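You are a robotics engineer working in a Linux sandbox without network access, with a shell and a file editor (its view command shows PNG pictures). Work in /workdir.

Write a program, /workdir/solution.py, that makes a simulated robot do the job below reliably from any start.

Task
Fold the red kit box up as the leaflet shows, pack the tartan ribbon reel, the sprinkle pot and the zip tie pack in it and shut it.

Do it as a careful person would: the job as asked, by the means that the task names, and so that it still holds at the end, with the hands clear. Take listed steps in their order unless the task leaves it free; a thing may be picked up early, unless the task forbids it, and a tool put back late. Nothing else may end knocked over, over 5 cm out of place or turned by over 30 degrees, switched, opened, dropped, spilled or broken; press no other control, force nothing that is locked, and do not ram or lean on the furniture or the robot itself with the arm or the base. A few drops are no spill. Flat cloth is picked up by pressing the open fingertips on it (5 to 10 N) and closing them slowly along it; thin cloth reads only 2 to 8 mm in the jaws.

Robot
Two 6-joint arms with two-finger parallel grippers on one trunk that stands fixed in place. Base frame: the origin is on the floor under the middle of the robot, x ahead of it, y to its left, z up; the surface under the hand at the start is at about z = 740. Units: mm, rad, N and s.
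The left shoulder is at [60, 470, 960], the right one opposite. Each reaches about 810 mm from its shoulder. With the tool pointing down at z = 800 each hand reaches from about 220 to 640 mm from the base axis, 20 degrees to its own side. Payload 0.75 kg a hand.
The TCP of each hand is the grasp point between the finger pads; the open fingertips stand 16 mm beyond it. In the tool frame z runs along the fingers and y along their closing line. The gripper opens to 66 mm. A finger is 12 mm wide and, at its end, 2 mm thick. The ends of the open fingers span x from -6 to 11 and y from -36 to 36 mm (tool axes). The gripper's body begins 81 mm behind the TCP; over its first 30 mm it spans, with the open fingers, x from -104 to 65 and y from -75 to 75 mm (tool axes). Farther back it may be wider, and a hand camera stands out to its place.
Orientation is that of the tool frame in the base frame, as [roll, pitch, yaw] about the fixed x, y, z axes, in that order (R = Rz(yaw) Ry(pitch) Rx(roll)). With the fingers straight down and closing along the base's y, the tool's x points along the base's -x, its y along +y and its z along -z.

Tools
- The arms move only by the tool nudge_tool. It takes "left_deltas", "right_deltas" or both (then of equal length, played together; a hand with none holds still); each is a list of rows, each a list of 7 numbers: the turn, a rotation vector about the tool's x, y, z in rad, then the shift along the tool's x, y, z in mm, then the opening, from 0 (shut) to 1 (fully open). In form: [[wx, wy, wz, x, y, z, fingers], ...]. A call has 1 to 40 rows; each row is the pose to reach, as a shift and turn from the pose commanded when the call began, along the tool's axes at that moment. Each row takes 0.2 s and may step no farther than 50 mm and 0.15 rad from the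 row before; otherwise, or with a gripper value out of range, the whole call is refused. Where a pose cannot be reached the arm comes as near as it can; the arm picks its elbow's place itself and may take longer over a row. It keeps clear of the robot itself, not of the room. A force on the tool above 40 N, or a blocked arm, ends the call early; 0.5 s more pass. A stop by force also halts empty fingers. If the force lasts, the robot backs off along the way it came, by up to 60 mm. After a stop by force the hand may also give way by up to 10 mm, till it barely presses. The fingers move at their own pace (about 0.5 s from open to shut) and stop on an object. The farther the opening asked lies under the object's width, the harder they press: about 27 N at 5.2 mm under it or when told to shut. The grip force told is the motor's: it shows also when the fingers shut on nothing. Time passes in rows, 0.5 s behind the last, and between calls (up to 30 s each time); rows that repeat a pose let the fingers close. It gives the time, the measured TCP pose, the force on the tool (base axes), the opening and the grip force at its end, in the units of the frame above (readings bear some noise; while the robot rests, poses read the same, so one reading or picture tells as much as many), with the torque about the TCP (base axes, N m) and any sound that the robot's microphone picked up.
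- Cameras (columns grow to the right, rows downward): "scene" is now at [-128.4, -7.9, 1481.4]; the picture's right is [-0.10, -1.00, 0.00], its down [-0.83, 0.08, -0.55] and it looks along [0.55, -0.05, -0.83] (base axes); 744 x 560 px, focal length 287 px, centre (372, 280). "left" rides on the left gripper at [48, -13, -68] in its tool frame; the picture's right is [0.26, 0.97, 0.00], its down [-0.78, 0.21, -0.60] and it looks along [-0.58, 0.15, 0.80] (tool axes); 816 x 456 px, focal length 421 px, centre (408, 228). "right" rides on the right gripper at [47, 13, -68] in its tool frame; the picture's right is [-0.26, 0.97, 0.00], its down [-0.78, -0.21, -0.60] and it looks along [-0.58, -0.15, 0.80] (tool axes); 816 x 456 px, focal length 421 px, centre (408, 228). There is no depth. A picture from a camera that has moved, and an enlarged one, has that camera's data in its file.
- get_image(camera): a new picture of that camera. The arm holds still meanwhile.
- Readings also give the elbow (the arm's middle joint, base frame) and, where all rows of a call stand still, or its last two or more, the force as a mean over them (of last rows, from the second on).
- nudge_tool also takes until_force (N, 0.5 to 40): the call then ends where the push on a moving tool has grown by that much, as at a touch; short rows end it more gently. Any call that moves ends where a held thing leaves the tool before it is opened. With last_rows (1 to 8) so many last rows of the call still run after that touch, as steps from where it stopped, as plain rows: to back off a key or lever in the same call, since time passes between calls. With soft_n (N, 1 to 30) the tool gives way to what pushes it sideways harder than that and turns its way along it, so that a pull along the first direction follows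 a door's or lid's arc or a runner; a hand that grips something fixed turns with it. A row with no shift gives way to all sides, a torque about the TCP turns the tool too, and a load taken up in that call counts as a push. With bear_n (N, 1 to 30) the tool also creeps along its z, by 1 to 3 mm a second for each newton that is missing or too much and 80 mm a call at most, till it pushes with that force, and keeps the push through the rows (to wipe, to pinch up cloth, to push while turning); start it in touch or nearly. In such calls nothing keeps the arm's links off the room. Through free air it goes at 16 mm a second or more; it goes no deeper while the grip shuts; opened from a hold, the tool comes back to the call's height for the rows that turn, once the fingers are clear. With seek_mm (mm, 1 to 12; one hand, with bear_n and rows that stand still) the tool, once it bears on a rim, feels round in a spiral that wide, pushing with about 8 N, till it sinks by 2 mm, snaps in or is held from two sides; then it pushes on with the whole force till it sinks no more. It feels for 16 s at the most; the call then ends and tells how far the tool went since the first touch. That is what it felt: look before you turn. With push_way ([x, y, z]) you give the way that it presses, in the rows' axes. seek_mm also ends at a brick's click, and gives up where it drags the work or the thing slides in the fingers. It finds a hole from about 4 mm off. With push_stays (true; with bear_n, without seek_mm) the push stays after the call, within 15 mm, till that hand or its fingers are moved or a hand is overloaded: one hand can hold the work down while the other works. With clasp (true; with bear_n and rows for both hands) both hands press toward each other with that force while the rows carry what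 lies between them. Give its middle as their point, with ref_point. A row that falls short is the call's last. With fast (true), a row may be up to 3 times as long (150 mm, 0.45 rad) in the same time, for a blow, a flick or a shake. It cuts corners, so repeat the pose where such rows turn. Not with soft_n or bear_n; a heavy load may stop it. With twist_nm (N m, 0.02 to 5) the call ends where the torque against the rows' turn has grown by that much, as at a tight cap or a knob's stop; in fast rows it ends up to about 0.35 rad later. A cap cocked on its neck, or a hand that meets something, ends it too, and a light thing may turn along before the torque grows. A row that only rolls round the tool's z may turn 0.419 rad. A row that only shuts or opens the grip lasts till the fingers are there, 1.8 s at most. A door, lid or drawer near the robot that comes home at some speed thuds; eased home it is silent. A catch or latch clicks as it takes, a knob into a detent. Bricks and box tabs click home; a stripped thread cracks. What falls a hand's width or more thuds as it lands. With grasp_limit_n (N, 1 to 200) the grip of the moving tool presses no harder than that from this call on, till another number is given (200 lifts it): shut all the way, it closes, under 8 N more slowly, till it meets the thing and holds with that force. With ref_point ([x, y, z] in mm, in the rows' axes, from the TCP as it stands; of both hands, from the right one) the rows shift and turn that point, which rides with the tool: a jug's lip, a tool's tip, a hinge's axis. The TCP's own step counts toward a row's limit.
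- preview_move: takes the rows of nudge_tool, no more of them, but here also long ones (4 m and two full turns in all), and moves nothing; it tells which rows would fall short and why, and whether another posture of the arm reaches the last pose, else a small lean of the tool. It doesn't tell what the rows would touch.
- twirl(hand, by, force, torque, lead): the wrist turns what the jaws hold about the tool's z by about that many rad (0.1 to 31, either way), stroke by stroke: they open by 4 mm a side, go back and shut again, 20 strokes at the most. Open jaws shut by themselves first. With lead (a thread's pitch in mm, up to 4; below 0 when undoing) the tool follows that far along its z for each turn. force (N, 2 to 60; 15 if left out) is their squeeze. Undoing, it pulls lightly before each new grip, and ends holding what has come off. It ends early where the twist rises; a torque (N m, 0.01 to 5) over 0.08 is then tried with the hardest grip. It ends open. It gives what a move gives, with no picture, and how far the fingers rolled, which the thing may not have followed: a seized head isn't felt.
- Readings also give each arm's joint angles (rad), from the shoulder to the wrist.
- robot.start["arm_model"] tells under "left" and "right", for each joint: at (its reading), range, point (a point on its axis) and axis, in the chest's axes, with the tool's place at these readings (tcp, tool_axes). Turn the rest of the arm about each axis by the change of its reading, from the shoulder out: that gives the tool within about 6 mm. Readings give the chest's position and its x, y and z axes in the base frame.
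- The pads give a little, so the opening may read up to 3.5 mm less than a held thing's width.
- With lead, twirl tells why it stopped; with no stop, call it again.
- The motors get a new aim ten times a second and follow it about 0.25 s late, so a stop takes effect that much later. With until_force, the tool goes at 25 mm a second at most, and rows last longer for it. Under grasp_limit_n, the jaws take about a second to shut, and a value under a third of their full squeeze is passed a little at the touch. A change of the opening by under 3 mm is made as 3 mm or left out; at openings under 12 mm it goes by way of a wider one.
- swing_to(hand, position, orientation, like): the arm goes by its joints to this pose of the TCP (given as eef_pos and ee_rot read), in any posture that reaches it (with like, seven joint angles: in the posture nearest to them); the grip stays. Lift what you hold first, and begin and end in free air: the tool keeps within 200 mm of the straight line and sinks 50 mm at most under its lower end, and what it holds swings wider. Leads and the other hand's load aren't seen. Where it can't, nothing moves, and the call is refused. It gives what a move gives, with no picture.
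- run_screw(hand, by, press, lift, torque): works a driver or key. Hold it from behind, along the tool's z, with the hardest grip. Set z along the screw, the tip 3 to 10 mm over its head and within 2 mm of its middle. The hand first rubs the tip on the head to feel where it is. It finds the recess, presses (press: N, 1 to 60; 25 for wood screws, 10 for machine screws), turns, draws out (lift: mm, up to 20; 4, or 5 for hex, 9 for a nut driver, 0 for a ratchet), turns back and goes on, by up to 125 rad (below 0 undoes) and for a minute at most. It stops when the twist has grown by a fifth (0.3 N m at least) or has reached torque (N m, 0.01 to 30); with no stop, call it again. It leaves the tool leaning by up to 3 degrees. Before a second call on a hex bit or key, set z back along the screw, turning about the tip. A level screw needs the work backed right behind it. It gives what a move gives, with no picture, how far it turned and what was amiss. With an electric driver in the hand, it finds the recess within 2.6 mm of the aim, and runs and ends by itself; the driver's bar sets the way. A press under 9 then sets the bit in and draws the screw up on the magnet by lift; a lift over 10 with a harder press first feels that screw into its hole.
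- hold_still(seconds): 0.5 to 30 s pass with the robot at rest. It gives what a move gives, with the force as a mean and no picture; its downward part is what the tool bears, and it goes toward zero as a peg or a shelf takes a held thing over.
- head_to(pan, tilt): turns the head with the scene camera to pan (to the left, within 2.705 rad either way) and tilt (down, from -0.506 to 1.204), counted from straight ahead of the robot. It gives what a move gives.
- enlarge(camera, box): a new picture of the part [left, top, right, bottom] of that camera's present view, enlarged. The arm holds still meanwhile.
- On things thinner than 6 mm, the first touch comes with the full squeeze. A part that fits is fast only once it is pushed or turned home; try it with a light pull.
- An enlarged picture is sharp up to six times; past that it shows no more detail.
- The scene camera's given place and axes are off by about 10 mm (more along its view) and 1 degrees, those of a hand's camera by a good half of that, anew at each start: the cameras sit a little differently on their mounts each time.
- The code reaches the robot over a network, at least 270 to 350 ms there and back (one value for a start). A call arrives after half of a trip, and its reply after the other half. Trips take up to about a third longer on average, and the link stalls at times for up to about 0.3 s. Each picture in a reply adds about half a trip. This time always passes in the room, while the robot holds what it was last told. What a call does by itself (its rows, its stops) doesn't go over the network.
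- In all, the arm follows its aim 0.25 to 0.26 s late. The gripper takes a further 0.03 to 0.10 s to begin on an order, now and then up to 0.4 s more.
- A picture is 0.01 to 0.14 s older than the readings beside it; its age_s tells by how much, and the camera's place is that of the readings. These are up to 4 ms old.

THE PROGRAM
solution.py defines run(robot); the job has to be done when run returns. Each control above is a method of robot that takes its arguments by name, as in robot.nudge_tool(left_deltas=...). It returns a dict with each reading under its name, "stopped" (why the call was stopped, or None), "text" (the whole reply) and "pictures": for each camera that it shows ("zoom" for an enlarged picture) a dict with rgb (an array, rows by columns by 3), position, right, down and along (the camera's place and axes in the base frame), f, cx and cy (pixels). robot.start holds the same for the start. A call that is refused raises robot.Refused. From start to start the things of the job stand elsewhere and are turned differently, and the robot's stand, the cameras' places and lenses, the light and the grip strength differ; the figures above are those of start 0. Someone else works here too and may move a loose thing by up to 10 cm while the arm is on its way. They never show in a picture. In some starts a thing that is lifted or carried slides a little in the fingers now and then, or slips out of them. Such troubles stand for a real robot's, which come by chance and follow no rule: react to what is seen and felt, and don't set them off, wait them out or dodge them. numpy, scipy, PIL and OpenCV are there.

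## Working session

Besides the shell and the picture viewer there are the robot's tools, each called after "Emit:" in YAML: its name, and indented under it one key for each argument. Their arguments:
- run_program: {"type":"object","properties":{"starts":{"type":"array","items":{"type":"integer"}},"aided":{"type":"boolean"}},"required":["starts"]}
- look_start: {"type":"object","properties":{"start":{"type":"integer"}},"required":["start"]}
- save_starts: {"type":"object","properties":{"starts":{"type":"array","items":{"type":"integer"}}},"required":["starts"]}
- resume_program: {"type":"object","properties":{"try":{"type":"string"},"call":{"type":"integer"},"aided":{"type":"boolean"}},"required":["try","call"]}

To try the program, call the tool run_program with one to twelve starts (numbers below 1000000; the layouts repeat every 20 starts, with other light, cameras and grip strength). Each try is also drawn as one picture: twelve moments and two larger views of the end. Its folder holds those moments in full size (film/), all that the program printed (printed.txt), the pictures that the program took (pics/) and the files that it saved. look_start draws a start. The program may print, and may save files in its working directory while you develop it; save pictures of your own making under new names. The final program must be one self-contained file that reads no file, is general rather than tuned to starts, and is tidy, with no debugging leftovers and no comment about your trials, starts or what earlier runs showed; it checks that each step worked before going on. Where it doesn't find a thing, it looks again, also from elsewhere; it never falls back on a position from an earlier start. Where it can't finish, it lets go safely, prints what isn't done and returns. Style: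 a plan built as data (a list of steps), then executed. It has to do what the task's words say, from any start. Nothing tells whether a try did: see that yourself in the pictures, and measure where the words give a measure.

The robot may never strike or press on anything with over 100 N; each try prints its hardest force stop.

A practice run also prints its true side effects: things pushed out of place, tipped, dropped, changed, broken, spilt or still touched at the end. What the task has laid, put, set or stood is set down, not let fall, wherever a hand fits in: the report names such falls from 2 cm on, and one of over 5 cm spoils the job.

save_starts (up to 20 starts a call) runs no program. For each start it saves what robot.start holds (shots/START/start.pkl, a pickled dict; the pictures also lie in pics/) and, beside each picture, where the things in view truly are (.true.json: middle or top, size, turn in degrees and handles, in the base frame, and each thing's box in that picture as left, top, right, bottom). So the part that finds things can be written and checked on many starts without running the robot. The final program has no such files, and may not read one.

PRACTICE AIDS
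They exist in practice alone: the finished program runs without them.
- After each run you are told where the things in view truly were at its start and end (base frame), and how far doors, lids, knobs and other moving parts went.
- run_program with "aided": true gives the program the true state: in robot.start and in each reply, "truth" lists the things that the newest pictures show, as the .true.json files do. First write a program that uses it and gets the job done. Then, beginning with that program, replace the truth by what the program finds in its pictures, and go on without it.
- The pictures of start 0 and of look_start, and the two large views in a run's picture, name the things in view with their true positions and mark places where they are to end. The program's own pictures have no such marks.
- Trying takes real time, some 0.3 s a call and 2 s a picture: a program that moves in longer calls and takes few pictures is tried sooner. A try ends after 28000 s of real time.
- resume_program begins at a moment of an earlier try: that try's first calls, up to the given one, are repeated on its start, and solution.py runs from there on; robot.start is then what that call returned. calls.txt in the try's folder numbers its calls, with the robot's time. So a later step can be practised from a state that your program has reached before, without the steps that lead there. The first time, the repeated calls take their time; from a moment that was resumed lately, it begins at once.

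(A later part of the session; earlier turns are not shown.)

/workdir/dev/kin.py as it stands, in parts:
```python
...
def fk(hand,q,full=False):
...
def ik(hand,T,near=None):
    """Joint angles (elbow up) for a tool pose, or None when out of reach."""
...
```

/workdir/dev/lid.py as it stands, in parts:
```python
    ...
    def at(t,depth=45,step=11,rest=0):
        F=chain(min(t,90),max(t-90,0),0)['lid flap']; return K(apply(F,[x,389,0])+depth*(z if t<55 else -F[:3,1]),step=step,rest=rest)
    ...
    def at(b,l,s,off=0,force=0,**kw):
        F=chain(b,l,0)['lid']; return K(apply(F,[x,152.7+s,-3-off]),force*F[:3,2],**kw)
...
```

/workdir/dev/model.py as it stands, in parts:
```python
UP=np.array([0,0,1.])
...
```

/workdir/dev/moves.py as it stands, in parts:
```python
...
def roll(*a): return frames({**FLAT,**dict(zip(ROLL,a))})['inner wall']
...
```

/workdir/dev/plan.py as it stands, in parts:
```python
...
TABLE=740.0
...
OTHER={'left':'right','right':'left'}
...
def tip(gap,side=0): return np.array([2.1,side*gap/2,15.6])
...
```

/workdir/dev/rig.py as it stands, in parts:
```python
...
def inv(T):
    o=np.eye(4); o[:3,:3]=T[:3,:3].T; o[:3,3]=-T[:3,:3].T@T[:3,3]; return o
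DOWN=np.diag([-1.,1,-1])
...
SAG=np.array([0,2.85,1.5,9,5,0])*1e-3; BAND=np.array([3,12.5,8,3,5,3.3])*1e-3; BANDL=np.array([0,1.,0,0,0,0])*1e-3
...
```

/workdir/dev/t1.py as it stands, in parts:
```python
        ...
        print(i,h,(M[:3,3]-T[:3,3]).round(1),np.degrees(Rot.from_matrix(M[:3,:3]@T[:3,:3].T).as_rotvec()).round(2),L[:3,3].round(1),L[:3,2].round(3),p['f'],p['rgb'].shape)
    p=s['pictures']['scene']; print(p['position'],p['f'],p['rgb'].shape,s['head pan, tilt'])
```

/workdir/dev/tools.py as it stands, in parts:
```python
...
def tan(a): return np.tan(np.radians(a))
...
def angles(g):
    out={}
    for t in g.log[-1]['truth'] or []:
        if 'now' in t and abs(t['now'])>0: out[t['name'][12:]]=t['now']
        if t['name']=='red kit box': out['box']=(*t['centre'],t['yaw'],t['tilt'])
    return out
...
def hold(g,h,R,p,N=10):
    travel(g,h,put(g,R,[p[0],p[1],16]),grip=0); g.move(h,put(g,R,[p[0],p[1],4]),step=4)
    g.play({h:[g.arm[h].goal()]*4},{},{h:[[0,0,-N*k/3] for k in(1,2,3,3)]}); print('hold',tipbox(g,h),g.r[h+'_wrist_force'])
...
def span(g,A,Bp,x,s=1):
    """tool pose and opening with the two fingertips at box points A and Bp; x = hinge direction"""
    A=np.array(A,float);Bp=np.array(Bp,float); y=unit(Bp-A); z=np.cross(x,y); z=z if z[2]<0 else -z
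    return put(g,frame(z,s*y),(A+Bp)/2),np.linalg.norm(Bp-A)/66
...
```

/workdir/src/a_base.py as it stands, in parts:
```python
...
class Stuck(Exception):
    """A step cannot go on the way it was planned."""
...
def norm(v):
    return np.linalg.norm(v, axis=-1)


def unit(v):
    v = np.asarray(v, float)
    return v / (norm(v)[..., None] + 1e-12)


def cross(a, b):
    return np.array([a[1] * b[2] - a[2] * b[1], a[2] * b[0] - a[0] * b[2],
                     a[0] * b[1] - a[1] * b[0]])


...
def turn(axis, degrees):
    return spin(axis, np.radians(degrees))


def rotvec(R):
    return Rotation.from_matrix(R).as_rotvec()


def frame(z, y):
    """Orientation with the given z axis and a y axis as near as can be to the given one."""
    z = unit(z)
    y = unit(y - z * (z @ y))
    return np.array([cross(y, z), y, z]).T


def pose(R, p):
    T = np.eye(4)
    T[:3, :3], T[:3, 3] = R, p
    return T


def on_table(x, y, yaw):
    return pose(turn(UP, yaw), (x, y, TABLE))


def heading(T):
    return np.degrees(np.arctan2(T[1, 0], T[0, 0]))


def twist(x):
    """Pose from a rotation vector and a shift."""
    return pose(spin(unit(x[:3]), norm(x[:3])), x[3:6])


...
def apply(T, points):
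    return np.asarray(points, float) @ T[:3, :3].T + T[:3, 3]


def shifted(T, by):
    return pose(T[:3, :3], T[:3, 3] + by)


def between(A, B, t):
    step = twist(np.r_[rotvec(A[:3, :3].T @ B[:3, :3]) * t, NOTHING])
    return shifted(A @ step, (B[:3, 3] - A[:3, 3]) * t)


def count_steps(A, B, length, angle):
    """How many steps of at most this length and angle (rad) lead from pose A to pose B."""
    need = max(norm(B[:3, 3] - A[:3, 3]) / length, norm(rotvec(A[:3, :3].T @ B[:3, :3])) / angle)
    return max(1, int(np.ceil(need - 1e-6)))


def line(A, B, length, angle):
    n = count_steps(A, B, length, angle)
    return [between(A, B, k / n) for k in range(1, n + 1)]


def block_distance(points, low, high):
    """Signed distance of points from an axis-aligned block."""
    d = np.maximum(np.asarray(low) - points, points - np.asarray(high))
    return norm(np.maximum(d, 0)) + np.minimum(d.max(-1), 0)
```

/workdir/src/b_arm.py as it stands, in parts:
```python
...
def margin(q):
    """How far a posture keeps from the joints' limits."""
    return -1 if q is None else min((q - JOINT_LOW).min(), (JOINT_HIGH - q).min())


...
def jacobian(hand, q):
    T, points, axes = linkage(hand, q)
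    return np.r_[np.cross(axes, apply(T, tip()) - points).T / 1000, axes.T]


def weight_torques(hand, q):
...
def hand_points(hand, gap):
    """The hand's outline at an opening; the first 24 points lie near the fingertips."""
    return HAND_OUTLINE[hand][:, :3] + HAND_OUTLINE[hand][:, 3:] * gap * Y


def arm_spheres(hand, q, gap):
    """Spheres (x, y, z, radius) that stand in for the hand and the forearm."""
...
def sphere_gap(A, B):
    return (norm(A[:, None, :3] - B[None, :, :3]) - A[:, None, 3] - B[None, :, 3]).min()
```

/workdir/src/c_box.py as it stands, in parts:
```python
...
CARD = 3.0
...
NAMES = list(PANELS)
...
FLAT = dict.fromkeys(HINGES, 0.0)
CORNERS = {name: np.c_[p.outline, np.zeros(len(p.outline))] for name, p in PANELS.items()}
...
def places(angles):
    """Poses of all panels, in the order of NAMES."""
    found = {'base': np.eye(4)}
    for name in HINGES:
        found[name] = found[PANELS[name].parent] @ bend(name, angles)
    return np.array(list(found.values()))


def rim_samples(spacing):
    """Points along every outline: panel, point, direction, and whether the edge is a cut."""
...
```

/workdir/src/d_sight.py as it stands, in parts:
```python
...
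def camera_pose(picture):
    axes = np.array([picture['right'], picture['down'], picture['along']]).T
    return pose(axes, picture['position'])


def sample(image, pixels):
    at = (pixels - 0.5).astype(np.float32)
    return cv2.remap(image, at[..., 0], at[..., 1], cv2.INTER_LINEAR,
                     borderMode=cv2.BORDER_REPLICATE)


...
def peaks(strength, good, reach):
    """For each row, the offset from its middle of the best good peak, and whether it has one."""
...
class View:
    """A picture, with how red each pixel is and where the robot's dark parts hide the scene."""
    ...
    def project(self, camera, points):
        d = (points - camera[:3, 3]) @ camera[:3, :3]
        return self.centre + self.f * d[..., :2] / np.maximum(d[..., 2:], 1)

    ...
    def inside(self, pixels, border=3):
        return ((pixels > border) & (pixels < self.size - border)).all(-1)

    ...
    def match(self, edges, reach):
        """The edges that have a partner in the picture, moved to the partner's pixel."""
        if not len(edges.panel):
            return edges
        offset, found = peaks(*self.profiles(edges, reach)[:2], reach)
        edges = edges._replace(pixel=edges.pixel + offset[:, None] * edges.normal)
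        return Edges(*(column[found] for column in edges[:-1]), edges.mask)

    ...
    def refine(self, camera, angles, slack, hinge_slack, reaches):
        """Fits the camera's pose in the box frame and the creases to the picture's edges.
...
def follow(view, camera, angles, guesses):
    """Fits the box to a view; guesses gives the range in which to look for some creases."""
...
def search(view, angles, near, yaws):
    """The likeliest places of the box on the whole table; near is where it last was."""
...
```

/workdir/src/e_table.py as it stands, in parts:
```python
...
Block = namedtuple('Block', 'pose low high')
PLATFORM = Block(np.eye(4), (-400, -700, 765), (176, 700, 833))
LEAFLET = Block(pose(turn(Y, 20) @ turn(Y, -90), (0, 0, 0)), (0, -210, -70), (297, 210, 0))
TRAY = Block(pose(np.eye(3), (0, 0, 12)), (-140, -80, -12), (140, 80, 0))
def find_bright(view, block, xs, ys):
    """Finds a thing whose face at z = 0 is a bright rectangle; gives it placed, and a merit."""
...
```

```bash
cd /workdir && sed -i 's/pose(turn(Y, 20) @ turn(Y, -90), (0, 0, 0)), (0, -210, -70)/pose(turn(Y, 27 - 90), NOTHING), (0, -210, -70)/' src/e_table.py && cat > src/f_rig.py <<'E'
# ---------------------------------------------------------------------------- the robot at work

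class Moved(Stuck):
    """The box is not where the step expected it."""


def read_pose(reply, hand):
    R = Rotation.from_euler('xyz', reply[f'{hand}_ee_rot']).as_matrix()
    return pose(R, reply[f'{hand}_eef_pos'])


class Arm:
    """What an arm is aiming at, and what is known of its errors."""

    def __init__(self, hand, start):
        self.hand, self.command = hand, read_pose(start, hand)
        self.q, self.gap, self.push = ik(hand, self.command), FULL_GAP, NOTHING
        self.way, self.trim, self.offsets = np.zeros((3, 6))
        self.tool = np.eye(4)
        self.mount = self.told_mount = inv(self.command) @ camera_pose(start['pictures'][hand])

    def goal(self):
        return fk(self.hand, self.q + self.offsets) @ self.tool

    def solve(self, T):
        """The joint readings at which the tool is truly at T."""
        q = ik(self.hand, T @ inv(self.tool), self.q + self.offsets)
        if margin(q) < 0.03:
            raise Stuck(f'the {self.hand} hand does not reach')
        return q - self.offsets

    def aim(self, q, push):
        """The pose to command so that the soft joints come to q while the hand pushes."""
        self.way = np.clip(self.way + (q - self.q) / 0.0015, -1, 1)
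        self.q, self.push = q, push
        load = weight_torques(self.hand, q)
        friction = self.way * (BAND + BAND_PER_LOAD * np.abs(load))
        spring = jacobian(self.hand, q)[:3].T @ push / STIFFNESS
        return fk(self.hand, q + self.trim - SAG * load + friction + spring)

    def spheres(self):
        return arm_spheres(self.hand, self.q + self.offsets, self.gap)


class Job:
    """The robot, and all that is known of the box and the things around it."""

    def __init__(self, robot):
        self.robot, self.reply = robot, robot.start
        self.arms = {hand: Arm(hand, robot.start) for hand in SIGN}
        self.scene, self.scene_mount = View(robot.start['pictures']['scene']), np.eye(4)
        self.box, self.angles, self.calibrated = None, dict(FLAT), False
        self.things, self.items = {'platform': PLATFORM}, {}
        self.clicks, self.attempt = 0, 0

    def call(self, name, **arguments):
        try:
            reply = getattr(self.robot, name)(**arguments)
        except self.robot.Refused as refusal:
            raise Stuck(f'{name} was refused: {refusal}')
        self.clicks += sum(text.count('click') for text in re.findall('heard.*', reply['text']))
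        if 't' in reply:
            self.reply = reply
        return reply

    def reading(self, hand, name):
        return self.reply[f'{hand}_{name}']

    def joints(self, hand):
        coarse = np.delete(self.reading(hand, 'joint angles'), 2)
        fine = ik(hand, read_pose(self.reply, hand), coarse)
        return coarse if fine is None else fine

    def where(self, hand):
        """Where the tool truly is."""
        arm = self.arms[hand]
        return fk(hand, self.joints(hand) + arm.offsets) @ arm.tool

    def wait(self, seconds):
        self.call('hold_still', seconds=float(seconds))

    def swing(self, hand, T):
        """Moves through free air to an absolute pose, from which all later rows count."""
        arm = self.arms[hand]
        command = arm.aim(arm.solve(T), NOTHING)
        self.call('swing_to', hand=hand, position=command[:3, 3].tolist(),
                  orientation=Rotation.from_matrix(command[:3, :3]).as_euler('xyz').tolist(),
                  like=np.insert(arm.q, 2, 0).tolist())
        arm.command = command

    def play(self, paths, carrying=False, **options):
        """Takes hands along equally long paths of (true pose, opening, push)."""
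        rows = []
        for points in zip(*paths.values()):
            moves = [(self.arms[h], self.arms[h].q, self.arms[h].solve(T), gap, push)
                     for h, (T, gap, push) in zip(paths, points)]
            parts = int(max(np.abs(new - old).max() for _, old, new, *_ in moves) / 0.125) + 1
            for t in np.arange(1, parts + 1) / parts:
                rows.append({arm.hand: (arm.aim(old + (new - old) * t, push), gap)
                             for arm, old, new, gap, push in moves})
            for arm, *_, gap, _ in moves:
                arm.gap = gap
        for _ in range(6):
            rows = self.send(rows, options)
            if rows is None:
                return
            if carrying or len(paths) > 1 or 'left the tool' not in self.reply['text']:
                break
        for hand in paths:
            self.arms[hand].q, self.arms[hand].push = self.joints(hand), NOTHING
        raise Stuck(f'a move ended early ({self.reply["stopped"] or "out of reach"})')

    def send(self, rows, options):
        """Sends rows of commanded poses in calls of allowed size; gives those left after a stop."""
        while rows:
            last, sent = {hand: self.arms[hand].command for hand in rows[0]}, []
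            deltas = {f'{hand}_deltas': [] for hand in last}
            while rows and len(sent) < 40:
                n = max(count_steps(last[h], T, 48, 0.145) for h, (T, _) in rows[0].items())
                sent.append(rows.pop(0) if n == 1 else
                            {h: (between(last[h], T, 1 / n), gap) for h, (T, gap) in rows[0].items()})
                for hand, (T, gap) in sent[-1].items():
                    D, last[hand] = inv(self.arms[hand].command) @ T, T
                    row = np.r_[rotvec(D[:3, :3]), D[:3, 3], np.clip(gap / FULL_GAP, 0, 1)]
                    deltas[f'{hand}_deltas'].append(row.tolist())
            reply = self.call('nudge_tool', **deltas, **options)
            reset = 'is now the measured one' in reply['text']
            for hand in last:
                self.arms[hand].command = read_pose(reply, hand) if reset else last[hand]
            if reply['stopped'] or 'out of reach' in reply['text']:
                row = re.search(r'in row (\d+)', reply['text'])
                return sent[int(row.group(1)) - 1 if row else 0:] + rows
        return None

    def overview(self):
        self.scene = View(self.call('get_image', camera='scene')['pictures']['scene'])
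        self.scene.camera = self.scene.camera @ self.scene_mount
        return self.scene

    def zoom(self, points, border):
        """An enlarged view from the scene camera that takes in the points."""
        pixels, size = self.scene.project(self.scene.camera, points), self.scene.size
        low, high = pixels.min(0) - border, pixels.max(0) + border
        half = np.clip(((high - low) / size).max(), 1 / 6, 1) * size / 2
        middle = np.clip((low + high) / 2, half, size - half)
        box = np.round(np.r_[middle - half, middle + half]).astype(int).tolist()
        view = View(self.call('enlarge', camera='scene', box=box)['pictures']['zoom'])
        view.camera = view.camera @ self.scene_mount
        return view

    def hand_view(self, hand):
        view = View(self.call('get_image', camera=hand)['pictures'][hand])
        view.camera = self.where(hand) @ self.arms[hand].mount
        return view

    def look(self, guesses={}):
        """Finds the box and the guessed creases anew; gives the creases that could be seen."""
        states = [{**self.angles, **{name: span[k] for name, span in guesses.items()}}
                  for k in (0, 1)] + [self.angles]
        view = self.zoom(np.concatenate([box_points(self.box, state) for state in states]), 8)
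        fit = follow(view, inv(self.box) @ view.camera, self.angles, guesses)
        if fit.share < 0.7:
            fits = [(fit, view)]
            yaws = heading(self.box) + np.arange(-48, 49, 4)
            for B in search(self.overview(), self.angles, self.box[:2, 3], yaws)[:2]:
                view = self.zoom(np.concatenate([box_points(B, state) for state in states]), 12)
                fits.append((follow(view, inv(B) @ view.camera, self.angles, guesses), view))
            fit, view = max(fits, key=lambda pair: pair[0].share)
            if fit.share < 0.55:
                raise Stuck('the box is not to be seen')
        B = view.camera @ inv(fit.camera)
        self.box = on_table(B[0, 3], B[1, 3], heading(B))
        self.angles.update({name: fit.angles[name] for name in guesses if name in fit.seen})
        return fit.seen

    def check_box(self):
        """Follows a small shift of the box; a large one calls for a new plan."""
        before = self.box
        self.look()
        if count_steps(before, self.box, 14, 0.09) > 1:
            raise Moved('the box has moved')


E
cat >> src/c_box.py <<'E'
OUTLINE = rim_samples(18.0)


def box_points(B, angles):
    """Points along all edges of the box when it stands at B."""
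    F = (B @ places(angles))[OUTLINE[0]]
    return np.einsum('nij,nj->ni', F[:, :3, :3], OUTLINE[1]) + F[:, :3, 3]


E
cat > src/g_plan.py <<'E'
# ---------------------------------------------------------------------------- planning and moving
# A stroke is a list of keys in the box frame: a tool pose, the opening, the force to push
# with, the mm to go in a row and the rows to rest. A choice is one way to make a stroke.

Key = namedtuple('Key', 'T gap push step rest', defaults=(NOTHING, 6, 0))
Choice = namedtuple('Choice', 'cost hand keys tag spheres', defaults=(None,))
ASIDE = {'left': pose(DOWN, (340, 260, 960)), 'right': pose(DOWN, (340, -380, 960))}
PARKED = {'left': pose(DOWN, (330, 480, 1000)), 'right': pose(DOWN, (330, -560, 1000))}


def key(R, point, touch, *rest, **named):
    """The key that has the tool's point touch at a point of the box frame."""
    return Key(pose(R, np.asarray(point, float) - R @ touch), *rest, **named)


def lifted(k, height, step=12):
    return k._replace(T=shifted(k.T, height * UP), push=NOTHING, step=step, rest=0)


def low_corner(R):
    """The x of the fingertip's edge that is lowest at this orientation."""
    return TIP_X[0] if R[2, 0] > 0.02 else TIP_X[1] if R[2, 0] < -0.02 else tip()[0]


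def leaning(lean, toward, flip):
    """The tool leaning back toward a bearing, with the jaws across the lean."""
    way = np.array([cos(toward), sin(toward), 0])
    return frame(-way * tan(lean) - UP, flip * cross(UP, way))


def bearing(B, hand, spot):
    """The direction of the hand's shoulder from a spot, in the box frame."""
    d = apply(inv(B), SHOULDER[hand])[:2] - spot
    return np.degrees(np.arctan2(d[1], d[0]))


def strain(q):
    """How awkward a posture is; infinite where it is of no use."""
    if margin(q) < 0.1 or q[2] < 0.5 or q[4] < 0.25:
        return np.inf
    excess = ((1.2 - q[2]) / 0.35, (0.55 - q[4]) / 0.2, (0.35 - margin(q)) / 0.2,
              (abs(q[3]) - 0.8) / 0.6)
    return sum(max(0, e) ** 2 for e in excess)


class Room:
    """What the hands keep clear of when the box stands at B, but for the things to touch."""

    def __init__(self, job, B, touch=(), least=4):
        self.B, self.least = B, least
        blocks = [b for name, b in {**job.things, **job.items}.items() if name not in touch]
        self.things = len(blocks)
        for name, F in zip(NAMES, places(job.angles)):
            corners = CORNERS[name]
            if name not in touch and apply(F, corners)[:, 2].max() > 6:
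                blocks.append(Block(B @ F, corners.min(0), corners.max(0) + CARD * UP))
        self.poses, self.low, self.high = (np.array(column) for column in zip(*blocks))

    def distances(self, points):
        local = (points - self.poses[:, None, :3, 3]) @ self.poses[:, :3, :3]
        return block_distance(local, self.low[:, None], self.high[:, None]).min(1)

    def box_gap(self, angles):
        return self.distances(box_points(self.B, angles))[:self.things].min()

    def hand_gap(self, hand, T, gap):
        points = apply(T, hand_points(hand, gap))
        return min(self.distances(points).min(), points[24:, 2].min() - TABLE)

    def rate(self, choice):
        """The choice with the cost of its postures added, or None if it cannot be made."""
        hand, keys = choice.hand, choice.keys[::max(1, len(choice.keys) // 8)] + choice.keys[-1:]
        postures, cost, gap = [], 0, np.inf
        for k in keys:
            q = ik(hand, self.B @ k.T)
            cost = max(cost, strain(q))
            if cost == np.inf or postures and np.abs(q - postures[-1]).max() > 2:
                return None
            postures.append(q)
        for k in keys:
            gap = min(gap, self.hand_gap(hand, self.B @ k.T, k.gap))
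            if gap < self.least:
                return None
        return choice._replace(cost=choice.cost + cost + (max(0, 16 - gap) / 6) ** 2,
                               spheres=[(q, k.gap) for q, k in zip(postures, keys)])

    def rank(self, choices, count=60):
        best = sorted(filter(None, map(self.rate, choices)), key=lambda c: c.cost)[:count]
        return [c._replace(spheres=np.concatenate([arm_spheres(c.hand, *s) for s in c.spheres]))
                for c in best]


def best_pair(first, second, mismatch=lambda a, b: 0):
    """The cheapest two choices that the two hands can make together: cost and the two."""
    best = (np.inf, None, None)
    for a, b in product(first, second):
        cost = a.cost + b.cost + mismatch(a.tag, b.tag)
        if a.hand != b.hand and cost < best[0]:
            gap = sphere_gap(a.spheres, b.spheres)
            cost += np.inf if gap < 6 else (max(0, 35 - gap) / 12) ** 2
            best = min(best, (cost, a, b), key=lambda option: option[0])
    return best


def route(job, hand, T, gap):
    """A free way to T, as the poses up and across, and those down."""
    room, other, start = Room(job, job.box), job.arms[OTHER[hand]].spheres(), job.arms[hand].goal()
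    clear = 14 if job.calibrated else 30
    for vias, height in product(([], [ASIDE[hand]], [PARKED[hand]]),
                                (810, 840, 870, 910, 960, 1020, 1080)):
        ends = [shifted(E, max(0, height - E[2, 3]) * UP) for E in (start, *vias, T)]
        postures = [ik(hand, E) for E in ends]
        if any(margin(q) < 0.06 or q[2] < 0.3 for q in postures):
            continue
        across = []
        for a, b in zip(postures, postures[1:]):
            n = max(np.abs(b - a).max() / 0.11, count_steps(fk(hand, a), fk(hand, b), 38, 0.125))
            across += list(np.linspace(a, b, int(n) + 2)[1:])
        least = min(clear, room.hand_gap(hand, ends[0], gap) - 1) if height > 900 else clear
        if all(room.hand_gap(hand, fk(hand, q), gap) > least
               and sphere_gap(arm_spheres(hand, q, gap), other) > 8 for q in across[:-1]):
            return (line(start, ends[0], 25, 0.1) + [fk(hand, q) for q in across],
                    line(ends[-1], T, 22, 0.1))
    raise Stuck(f'there is no free way for the {hand} hand')


def go(job, hand, T, gap, check=None):
    """Takes a hand through free air to T; check is called before it comes down."""
    arm = job.arms[hand]
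    if np.abs(arm.solve(T) - arm.q).max() < 0.06:
        return stroke(job, hand, [Key(inv(job.box) @ T, gap, step=8)])
    across, down = route(job, hand, T, max(gap, arm.gap))
    path = [(P, arm.gap if k < 2 else gap, NOTHING) for k, P in enumerate(across + down)]
    arm.trim = np.zeros(6)
    if check:
        job.play({hand: path[:len(across)]})
        check()
        path = path[len(across):]
    job.play({hand: path})


def reach(job, hand, keys, check=None):
    go(job, hand, job.box @ keys[0].T, keys[0].gap, check)


def strokes(job, keys, **options):
    """Takes each hand through its keys, all in the same time."""
    paths = {}
    for hand in keys:
        arm = job.arms[hand]
        arm.trim, path = np.zeros(6), [(arm.goal(), arm.gap, arm.push)]
        for k in keys[hand]:
            (A, gap, push), T, force = path[-1], job.box @ k.T, job.box[:3, :3] @ k.push
            n = max(count_steps(A, T, k.step, k.step / 90), int(norm(force - push) / 6 + .99))
            path += [(between(A, T, t), gap + (k.gap - gap) * t, push + (force - push) * t)
                     for t in np.minimum(np.arange(1, n + 1 + k.rest) / n, 1)]
        paths[hand] = path[1:]
    n = max(map(len, paths.values()))
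    job.play({hand: [path[int(np.ceil((k + 1) * len(path) / n)) - 1] for k in range(n)]
              for hand, path in paths.items()}, **options)


def stroke(job, hand, keys, **options):
    strokes(job, {hand: keys}, **options)


def present(job, hand):
    """The key that a hand is at."""
    arm = job.arms[hand]
    return Key(inv(job.box) @ arm.goal(), arm.gap, job.box[:3, :3].T @ arm.push)


def shortfall(job, hand):
    """By how much the fingertips have fallen short of their goal, in the box frame."""
    goal, there = apply(job.arms[hand].goal(), tip()), apply(job.where(hand), tip())
    return job.box[:3, :3].T @ (goal - there)


def settle(job, hand, tolerance=2, tries=2):
    """Leans on the joints until the hand is where it is meant to be."""
    arm = job.arms[hand]
    for _ in range(tries):
        if norm(shortfall(job, hand)) < tolerance:
            break
        arm.trim = np.clip(arm.trim + arm.q - job.joints(hand), -.05, .05)
        job.play({hand: [(arm.goal(), arm.gap, arm.push)] * 2})


def let_go(job, *hands):
    """Eases off whichever of the hands is pressing, and lifts it."""
    for hand in hands:
        if norm(job.arms[hand].push) > 0:
            k = present(job, hand)
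            stroke(job, hand, [lifted(k, 0), lifted(k, 25)])


def park(job, *hands):
    let_go(job, *hands)
    for hand in sorted(hands, key=lambda h: -job.arms[h].goal()[2, 3]):
        if count_steps(job.arms[hand].goal(), PARKED[hand], 20, 0.2) > 1:
            go(job, hand, PARKED[hand], job.arms[hand].gap)


def back_off(job):
    """Frees both hands after a mishap and brings them to their parking places."""
    for hand, arm in job.arms.items():
        k = Key(inv(job.box) @ job.where(hand), max(arm.gap, 30), rest=2)
        if job.where(hand)[2, 3] < 980:
            out = k._replace(T=shifted(k.T, -45 * k.T[:3, 2]), step=9, rest=0)
            for keys in ([k, out], [k, lifted(k, 45)], [k]):
                try:
                    stroke(job, hand, keys, grasp_limit_n=200)
                    break
                except Stuck:
                    arm.q = job.joints(hand)
    for hand in SIGN:
        try:
            park(job, hand)
        except Stuck:
            job.arms[hand].q = job.joints(hand)
        job.swing(hand, PARKED[hand])


def measure(job, worker, guesses, needed):
    """Looks at creases, and moves the hands out of the view if it has to."""
    for hands in ((), (worker,), tuple(SIGN)):
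        park(job, *hands)
        try:
            if set(needed) <= job.look(guesses):
                return
        except Stuck:
            if len(hands) == 2:
                raise
    raise Stuck(f'the {" and ".join(needed)} cannot be made out')


# ---------------------------------------------------------------------------- holding and sliding

def press_keys(R, spot, gap, force, level=CARD):
    touch = (low_corner(R), 0, TIP_Z)
    return [key(R, (*spot, level + 19), touch, gap), key(R, (*spot, level + 1), touch, gap),
            key(R, (*spot, level), touch, gap, -force * UP)]


def holds(job, B, hands, spots, force):
    """The ways to hold the box down with open fingertips at one of the spots."""
    room, found = Room(job, B), []
    for hand, spot in product(hands, spots):
        found += room.rank([
            Choice((lean / 45) ** 2, hand,
                   press_keys(leaning(lean, bearing(B, hand, spot) + swing, flip), spot, 60, force),
                   spot)
            for lean, swing, flip in product((12, 24, 34, 44), (-45, -20, 0, 25), (1, -1))], 14)
    return sorted(found, key=lambda choice: choice.cost)


def make_way(job, choice):
    """Takes the other hand off if it stands where this choice needs room."""
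    other = OTHER[choice.hand]
    let_go(job, *SIGN)
    if sphere_gap(job.arms[other].spheres(), choice.spheres) < 30:
        go(job, other, ASIDE[other], job.arms[other].gap)


def hold_down(job, hold):
    make_way(job, hold)
    reach(job, hold.hand, hold.keys, job.check_box)
    stroke(job, hold.hand, hold.keys[1:3])
    job.check_box()


def slide(job, goal):
    """Slides the box over the table under the fingertips of both hands."""
    way, room = line(np.eye(4), inv(job.box) @ goal, 25, 0.1), Room(job, job.box)
    reaches = {'left': (-30, -65) + (-130, -180) * int(job.angles['front wall'] < 5),
               'right': (30, 65) + (130, 230) * int(job.angles['back wall'] < 5)}
    ranked, arrived = [], Room(job, goal)
    for hand, ys in reaches.items():
        choices = []
        for spot, lean, swing, flip in product(product((-55, 0, 55), ys), (6, 20, 35, 45),
                                               (-45, 0, 45), (1, -1)):
            R = leaning(lean, bearing(job.box, hand, spot) + swing, flip)
            choices.append(Choice((lean / 30) ** 2 - abs(spot[1]) / 150, hand,
                                  press_keys(R, spot, 0, 11), spot))
        ranked.append(room.rank(filter(None, map(arrived.rate, choices)), 40))
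    _, *pair = best_pair(*ranked)
    if pair[0] is None:
        raise Stuck('the hands find no place from which to slide the box')
    make_way(job, pair[0])
    for choice in pair:
        reach(job, choice.hand, choice.keys, job.check_box if choice is pair[1] else None)
    strokes(job, {choice.hand: choice.keys[1:] for choice in pair})
    for _ in range(3):
        strokes(job, {hand: [k._replace(T=M @ k.T, step=12) for M in way]
                      for hand in SIGN for k in [present(job, hand)]})
        job.box = goal
        job.look()
        if count_steps(job.box, goal, 4, 0.02) == 1:
            break
        way = line(np.eye(4), inv(job.box) @ goal, 25, 0.1)
    eased = {hand: k._replace(T=shifted(k.T, -shortfall(job, hand) * (1, 1, 0)))
             for hand in SIGN for k in [present(job, hand)]}
    strokes(job, {hand: [k._replace(push=k.push / 2), lifted(k, 0), lifted(k, 25)]
                  for hand, k in eased.items()})


def arrange(job, home, planner, later={}, ease=1.5, enough=9):
    """Gives the planner's choices, after sliding the box near home if that serves them.

    later holds crease angles that also need room; ease is what it is worth not to slide.
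    """
    def remoteness(B):
        turned = (heading(B) - home[2] + 180) % 360 - 180
        return (((B[0, 3] - home[0]) / 28) ** 2 + ((B[1, 3] - home[1]) / 70) ** 2
                + (turned / 7) ** 2)

    def clearance(B):
        room = Room(job, B)
        return min(room.box_gap(job.angles), room.box_gap({**job.angles, **later}))

    plan = planner(job.box) if clearance(job.box) > 3 else (np.inf,)
    best, goal, tried = plan[0] + remoteness(job.box) - ease, None, 0
    grid = product(range(-90, 31, 15), range(-170, 31, 10), (-20, -10, 0, 10))
    for B in sorted((on_table(*np.add(home, step)) for step in grid), key=remoteness):
        if remoteness(B) > best - (plan[0] if plan[0] < enough else 0) or tried > 24:
            break
        if clearance(B) > 10:
            other, tried = planner(B), tried + 1
            if other[0] + remoteness(B) < best:
                plan, best, goal = other, other[0] + remoteness(B), B
    if goal is not None:
        slide(job, goal)
        plan = planner(job.box)
    if plan[0] == np.inf:
        raise Stuck('the hands find no postures for it')
    return plan[1:]


def with_holder(job, work, touch, hands, spots, force, mismatch=lambda a, b: 0, least=4):
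    """A planner for a stroke of one hand while the other holds the box down."""
    def planner(B):
        ranked = Room(job, B, touch, least).rank(work(B) if callable(work) else work)
        helpers = [hand for hand in hands if any(choice.hand != hand for choice in ranked)]
        return best_pair(ranked, holds(job, B, helpers, spots, force), mismatch)
    return planner


E
cat > src/h_calib.py <<'E'
# ---------------------------------------------------------------------------- calibration

Sighting = namedtuple('Sighting', 'view points pixels normals')
LOOSE = np.array([.03, .03, .06, 25, 25, 15])


def misfit(sighting, camera):
    view, points, pixels, normals = sighting
    return ((view.project(camera, points) - pixels) * normals).sum(1)


def finger_sighting(view, mount, gap, reach):
    """The outline of the two dark fingers in a picture of their hand's camera."""
    points, normals = [], []
    for side in (1, -1):
        corners = np.array([(x, side * (gap / 2 + y), TIP_Z - d) for d in (0, 38)
                            for x in (TIP_X[0] - .365 * d, TIP_X[1] + .194 * d)
                            for y in (.103 * d - .19, 1.56 + .459 * d)])
        pixels = view.project(mount, corners)
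        hull = cv2.convexHull(np.float32(pixels), returnPoints=False)[:, 0]
        for a, b in zip(hull, np.roll(hull, -1)):
            n = int(min(norm(pixels[b] - pixels[a]) / 3, 25)) * (min(a, b) < 4)
            normal = unit((pixels[b] - pixels[a])[::-1] * (1, -1))
            points += [corners[a] + (corners[b] - corners[a]) * (k + .5) / n for k in range(n)]
            normals += [normal * np.sign(normal @ (pixels[a] - pixels.mean(0)))] * n
    points, normals = np.array(points), np.array(normals)
    pixels = view.project(mount, points)
    light = sample(view.rgb.max(2), pixels[:, None]
                   + np.arange(-reach - 4, reach + 4.5)[:, None] * normals[:, None])
    good = (light[:, :-6] < 70) & (light[:, 6:] > light[:, :-6] + 45)
    offset, found = peaks(light[:, 4:-2] - light[:, 2:-4], good, 4 * reach)
    found &= view.inside(pixels, reach)
    pixels = pixels + offset[:, None] * normals
    return Sighting(view, points[found], pixels[found], normals[found])


def fit_mount(arm, shots):
    """Finds how the camera truly sits on its hand, from (view, opening) pairs."""
    x, spread = np.zeros(6), np.repeat((.012, 4), 3)
    for reach in (30, 14, 6, 3):
        seen = [finger_sighting(view, arm.told_mount @ twist(x), gap, reach) for view, gap in shots]

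        def errors(x):
            return np.concatenate([misfit(s, arm.told_mount @ twist(x)) for s in seen] + [x / spread])
        x = least_squares(errors, x, x_scale=spread, loss='cauchy', f_scale=reach / 4).x
    arm.mount = arm.told_mount @ twist(x)


def fit_arms(job, sightings, rough):
    """Finds the blank's place and the arms' joint offsets from (hand, joints, sighting)."""
    spread = np.r_[15, 15, 1.7, np.tile([.02] * 6 + [.005, .005, .001, 2, 2, 1], 2)]

    def unpack(x):
        box = on_table(*(x[:3] + (rough[0, 3], rough[1, 3], heading(rough))))
        return box, {hand: (y[:6], twist(y[6:])) for hand, y in zip(SIGN, x[3:].reshape(2, 12))}

    def errors(x):
        box, arms = unpack(x)
        return np.concatenate([
            misfit(s, inv(box) @ fk(hand, q + arms[hand][0]) @ arms[hand][1] @ job.arms[hand].mount)
            * np.sqrt(12 / len(s.points)) for hand, q, s in sightings] + [0.7 * x / spread])

    solution = least_squares(errors, 0 * spread, x_scale=spread, loss='soft_l1')
    job.box, arms = unpack(solution.x)
    for hand, arm in job.arms.items():
        arm.offsets, arm.tool = arms[hand]
    return np.sqrt((solution.fun ** 2).sum() / 12 / len(sightings))


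def vantage_points(job, hand, count=8):
    """Varied poses from which the hand's camera sees much of the blank's outline."""
    random, room = np.random.default_rng(job.attempt), Room(job, job.box, least=35)
    outline, found = box_points(job.box, FLAT), []
    for _ in range(6000):
        R = turn(UP, random.uniform(0, 360)) @ turn(X, random.uniform(0, 35))
        R = R @ turn(UP, random.uniform(0, 360)) @ DOWN
        T = pose(R, random.uniform((-130, -200, 70), (130, 200, 170)))
        seen = apply(inv(job.box @ T @ job.arms[hand].mount), outline)
        u, v = (seen[:, :2] / np.maximum(seen[:, 2:], 1)).T
        shown = (np.abs(u) < .95) & (v > -.53) & (v < np.where(np.abs(u) < .3, .53, -.28))
        choice = shown.sum() > 40 and room.rate(Choice(0, hand, [Key(T, FULL_GAP)], None))
        if choice and choice.cost < 2.5 and margin(ik(hand, job.box @ shifted(T, 70 * UP))) > 0.2:
            found.append((job.box @ T, ik(hand, job.box @ T)))
            if len(found) == 60:
                break
    if len(found) < count:
        raise Stuck(f'the {hand} hand cannot look at the blank')
    known, chosen = np.eye(6) * 1e-3, []
    for _ in range(count):
        gains = [J.T @ J for J in (jacobian(hand, q) * np.repeat((1, .1), 3)[:, None]
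                                   for _, q in found)]
        best = int(np.argmax([np.linalg.slogdet(known + gain)[1] for gain in gains]))
        known += gains[best]
        chosen.append(found.pop(best))
    return [T for T, _ in sorted(chosen, key=lambda pair: pair[1][5])]


def find_blank(job):
    """Finds the flat blank, turning the head if need be; gives its view and the camera over it."""
    pan, tilt = job.reply['head pan, tilt']
    for turned in (None, (0, 0.95), (0.5, 0.95), (-0.5, 0.95), (pan, tilt)):
        if turned:
            job.call('head_to', pan=float(turned[0]), tilt=float(turned[1]))
        for B in search(job.overview(), FLAT, (400, -100), range(0, 360, 5)):
            view = job.zoom(box_points(B, FLAT), 12)
            fit = view.refine(inv(B) @ view.camera, FLAT, LOOSE, 0, (40, 24, 12, 6, 3, 3))
            if fit.share > 0.7:
                B = view.camera @ inv(fit.camera)
                job.box = on_table(B[0, 3], B[1, 3], heading(B))
                return view, fit.camera
    raise Stuck('the flat blank is not to be seen')


def set_scene_camera(job, view, over_box):
    """Corrects the scene camera so that it sees the blank where that is known to be."""
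    correction = inv(view.camera) @ job.box @ over_box
    job.scene_mount = job.scene_mount @ correction
    job.scene.camera, view.camera = job.scene.camera @ correction, view.camera @ correction


def survey(job):
    """Finds the things around the box that hands and box have to keep clear of."""
    view = job.overview()
    for name, shape, xs, ys, least in (('leaflet', LEAFLET, (430, 780), (-480, 230), 0.45),
                                       ('tray', TRAY, (260, 660), (-80, 480), 0.6)):
        block, merit = find_bright(view, shape, xs, ys)
        if merit > least:
            job.things[name] = block
    locate_items(job)


def calibrate(job):
    """Finds the blank, and from its outline the errors of both arms and all three cameras."""
    for hand in SIGN:
        job.swing(hand, PARKED[hand])
    view, over_box = find_blank(job)
    set_scene_camera(job, view, over_box)
    survey(job)
    rough, sightings, error = job.box, [], np.inf
    for hand in ('right', 'left'):
        arm, shots = job.arms[hand], []
        for k, T in enumerate(vantage_points(job, hand)):
            go(job, hand, T, 40 if k % 2 else FULL_GAP)
            job.wait(0.6)
            shots.append((job.hand_view(hand), job.reading(hand, 'opening')))
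            if k in (1, 7):
                fit_mount(arm, shots)
            shot, camera = shots[-1][0], inv(job.box) @ job.where(hand) @ arm.mount
            fit = shot.refine(camera, FLAT, 2 * LOOSE, 0, (70, 45, 25, 12, 6, 4))
            if fit.share > 0.75:
                edges = shot.match(shot.edges(fit.camera, FLAT), 3)
                sightings.append((hand, job.joints(hand),
                                  Sighting(shot, edges.point, edges.pixel, edges.normal)))
                error = fit_arms(job, sightings, rough)
        park(job, hand)
        if sum(seen[0] == hand for seen in sightings) < 5:
            raise Stuck(f'the {hand} camera saw too little of the blank')
    set_scene_camera(job, view, over_box)
    before = job.box
    job.look()
    if count_steps(before, job.box, 2.5, 0.012) > 1 or error > 2.5:
        raise Moved('the blank did not lie still')
    job.calibrated = True
    survey(job)


E
python3 - <<'E'
import pickle
st=pickle.load(open('/workdir/shots/0/start.pkl','rb')); print([k for k in st if k not in('pictures','text','arm_model')], st.get('head pan, tilt'))
E
```

```text
['stopped', 't', 'left_eef_pos', 'left_ee_rot', 'left_wrist_force', 'left_torque', 'left_opening', 'left_grasp_force', 'left_joint angles', 'left_elbow', 'right_eef_pos', 'right_ee_rot', 'right_wrist_force', 'right_torque', 'right_opening', 'right_grasp_force', 'right_joint angles', 'right_elbow', 'chest position', 'chest axes', 'head pan, tilt'] [-0.099, 0.984]
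```

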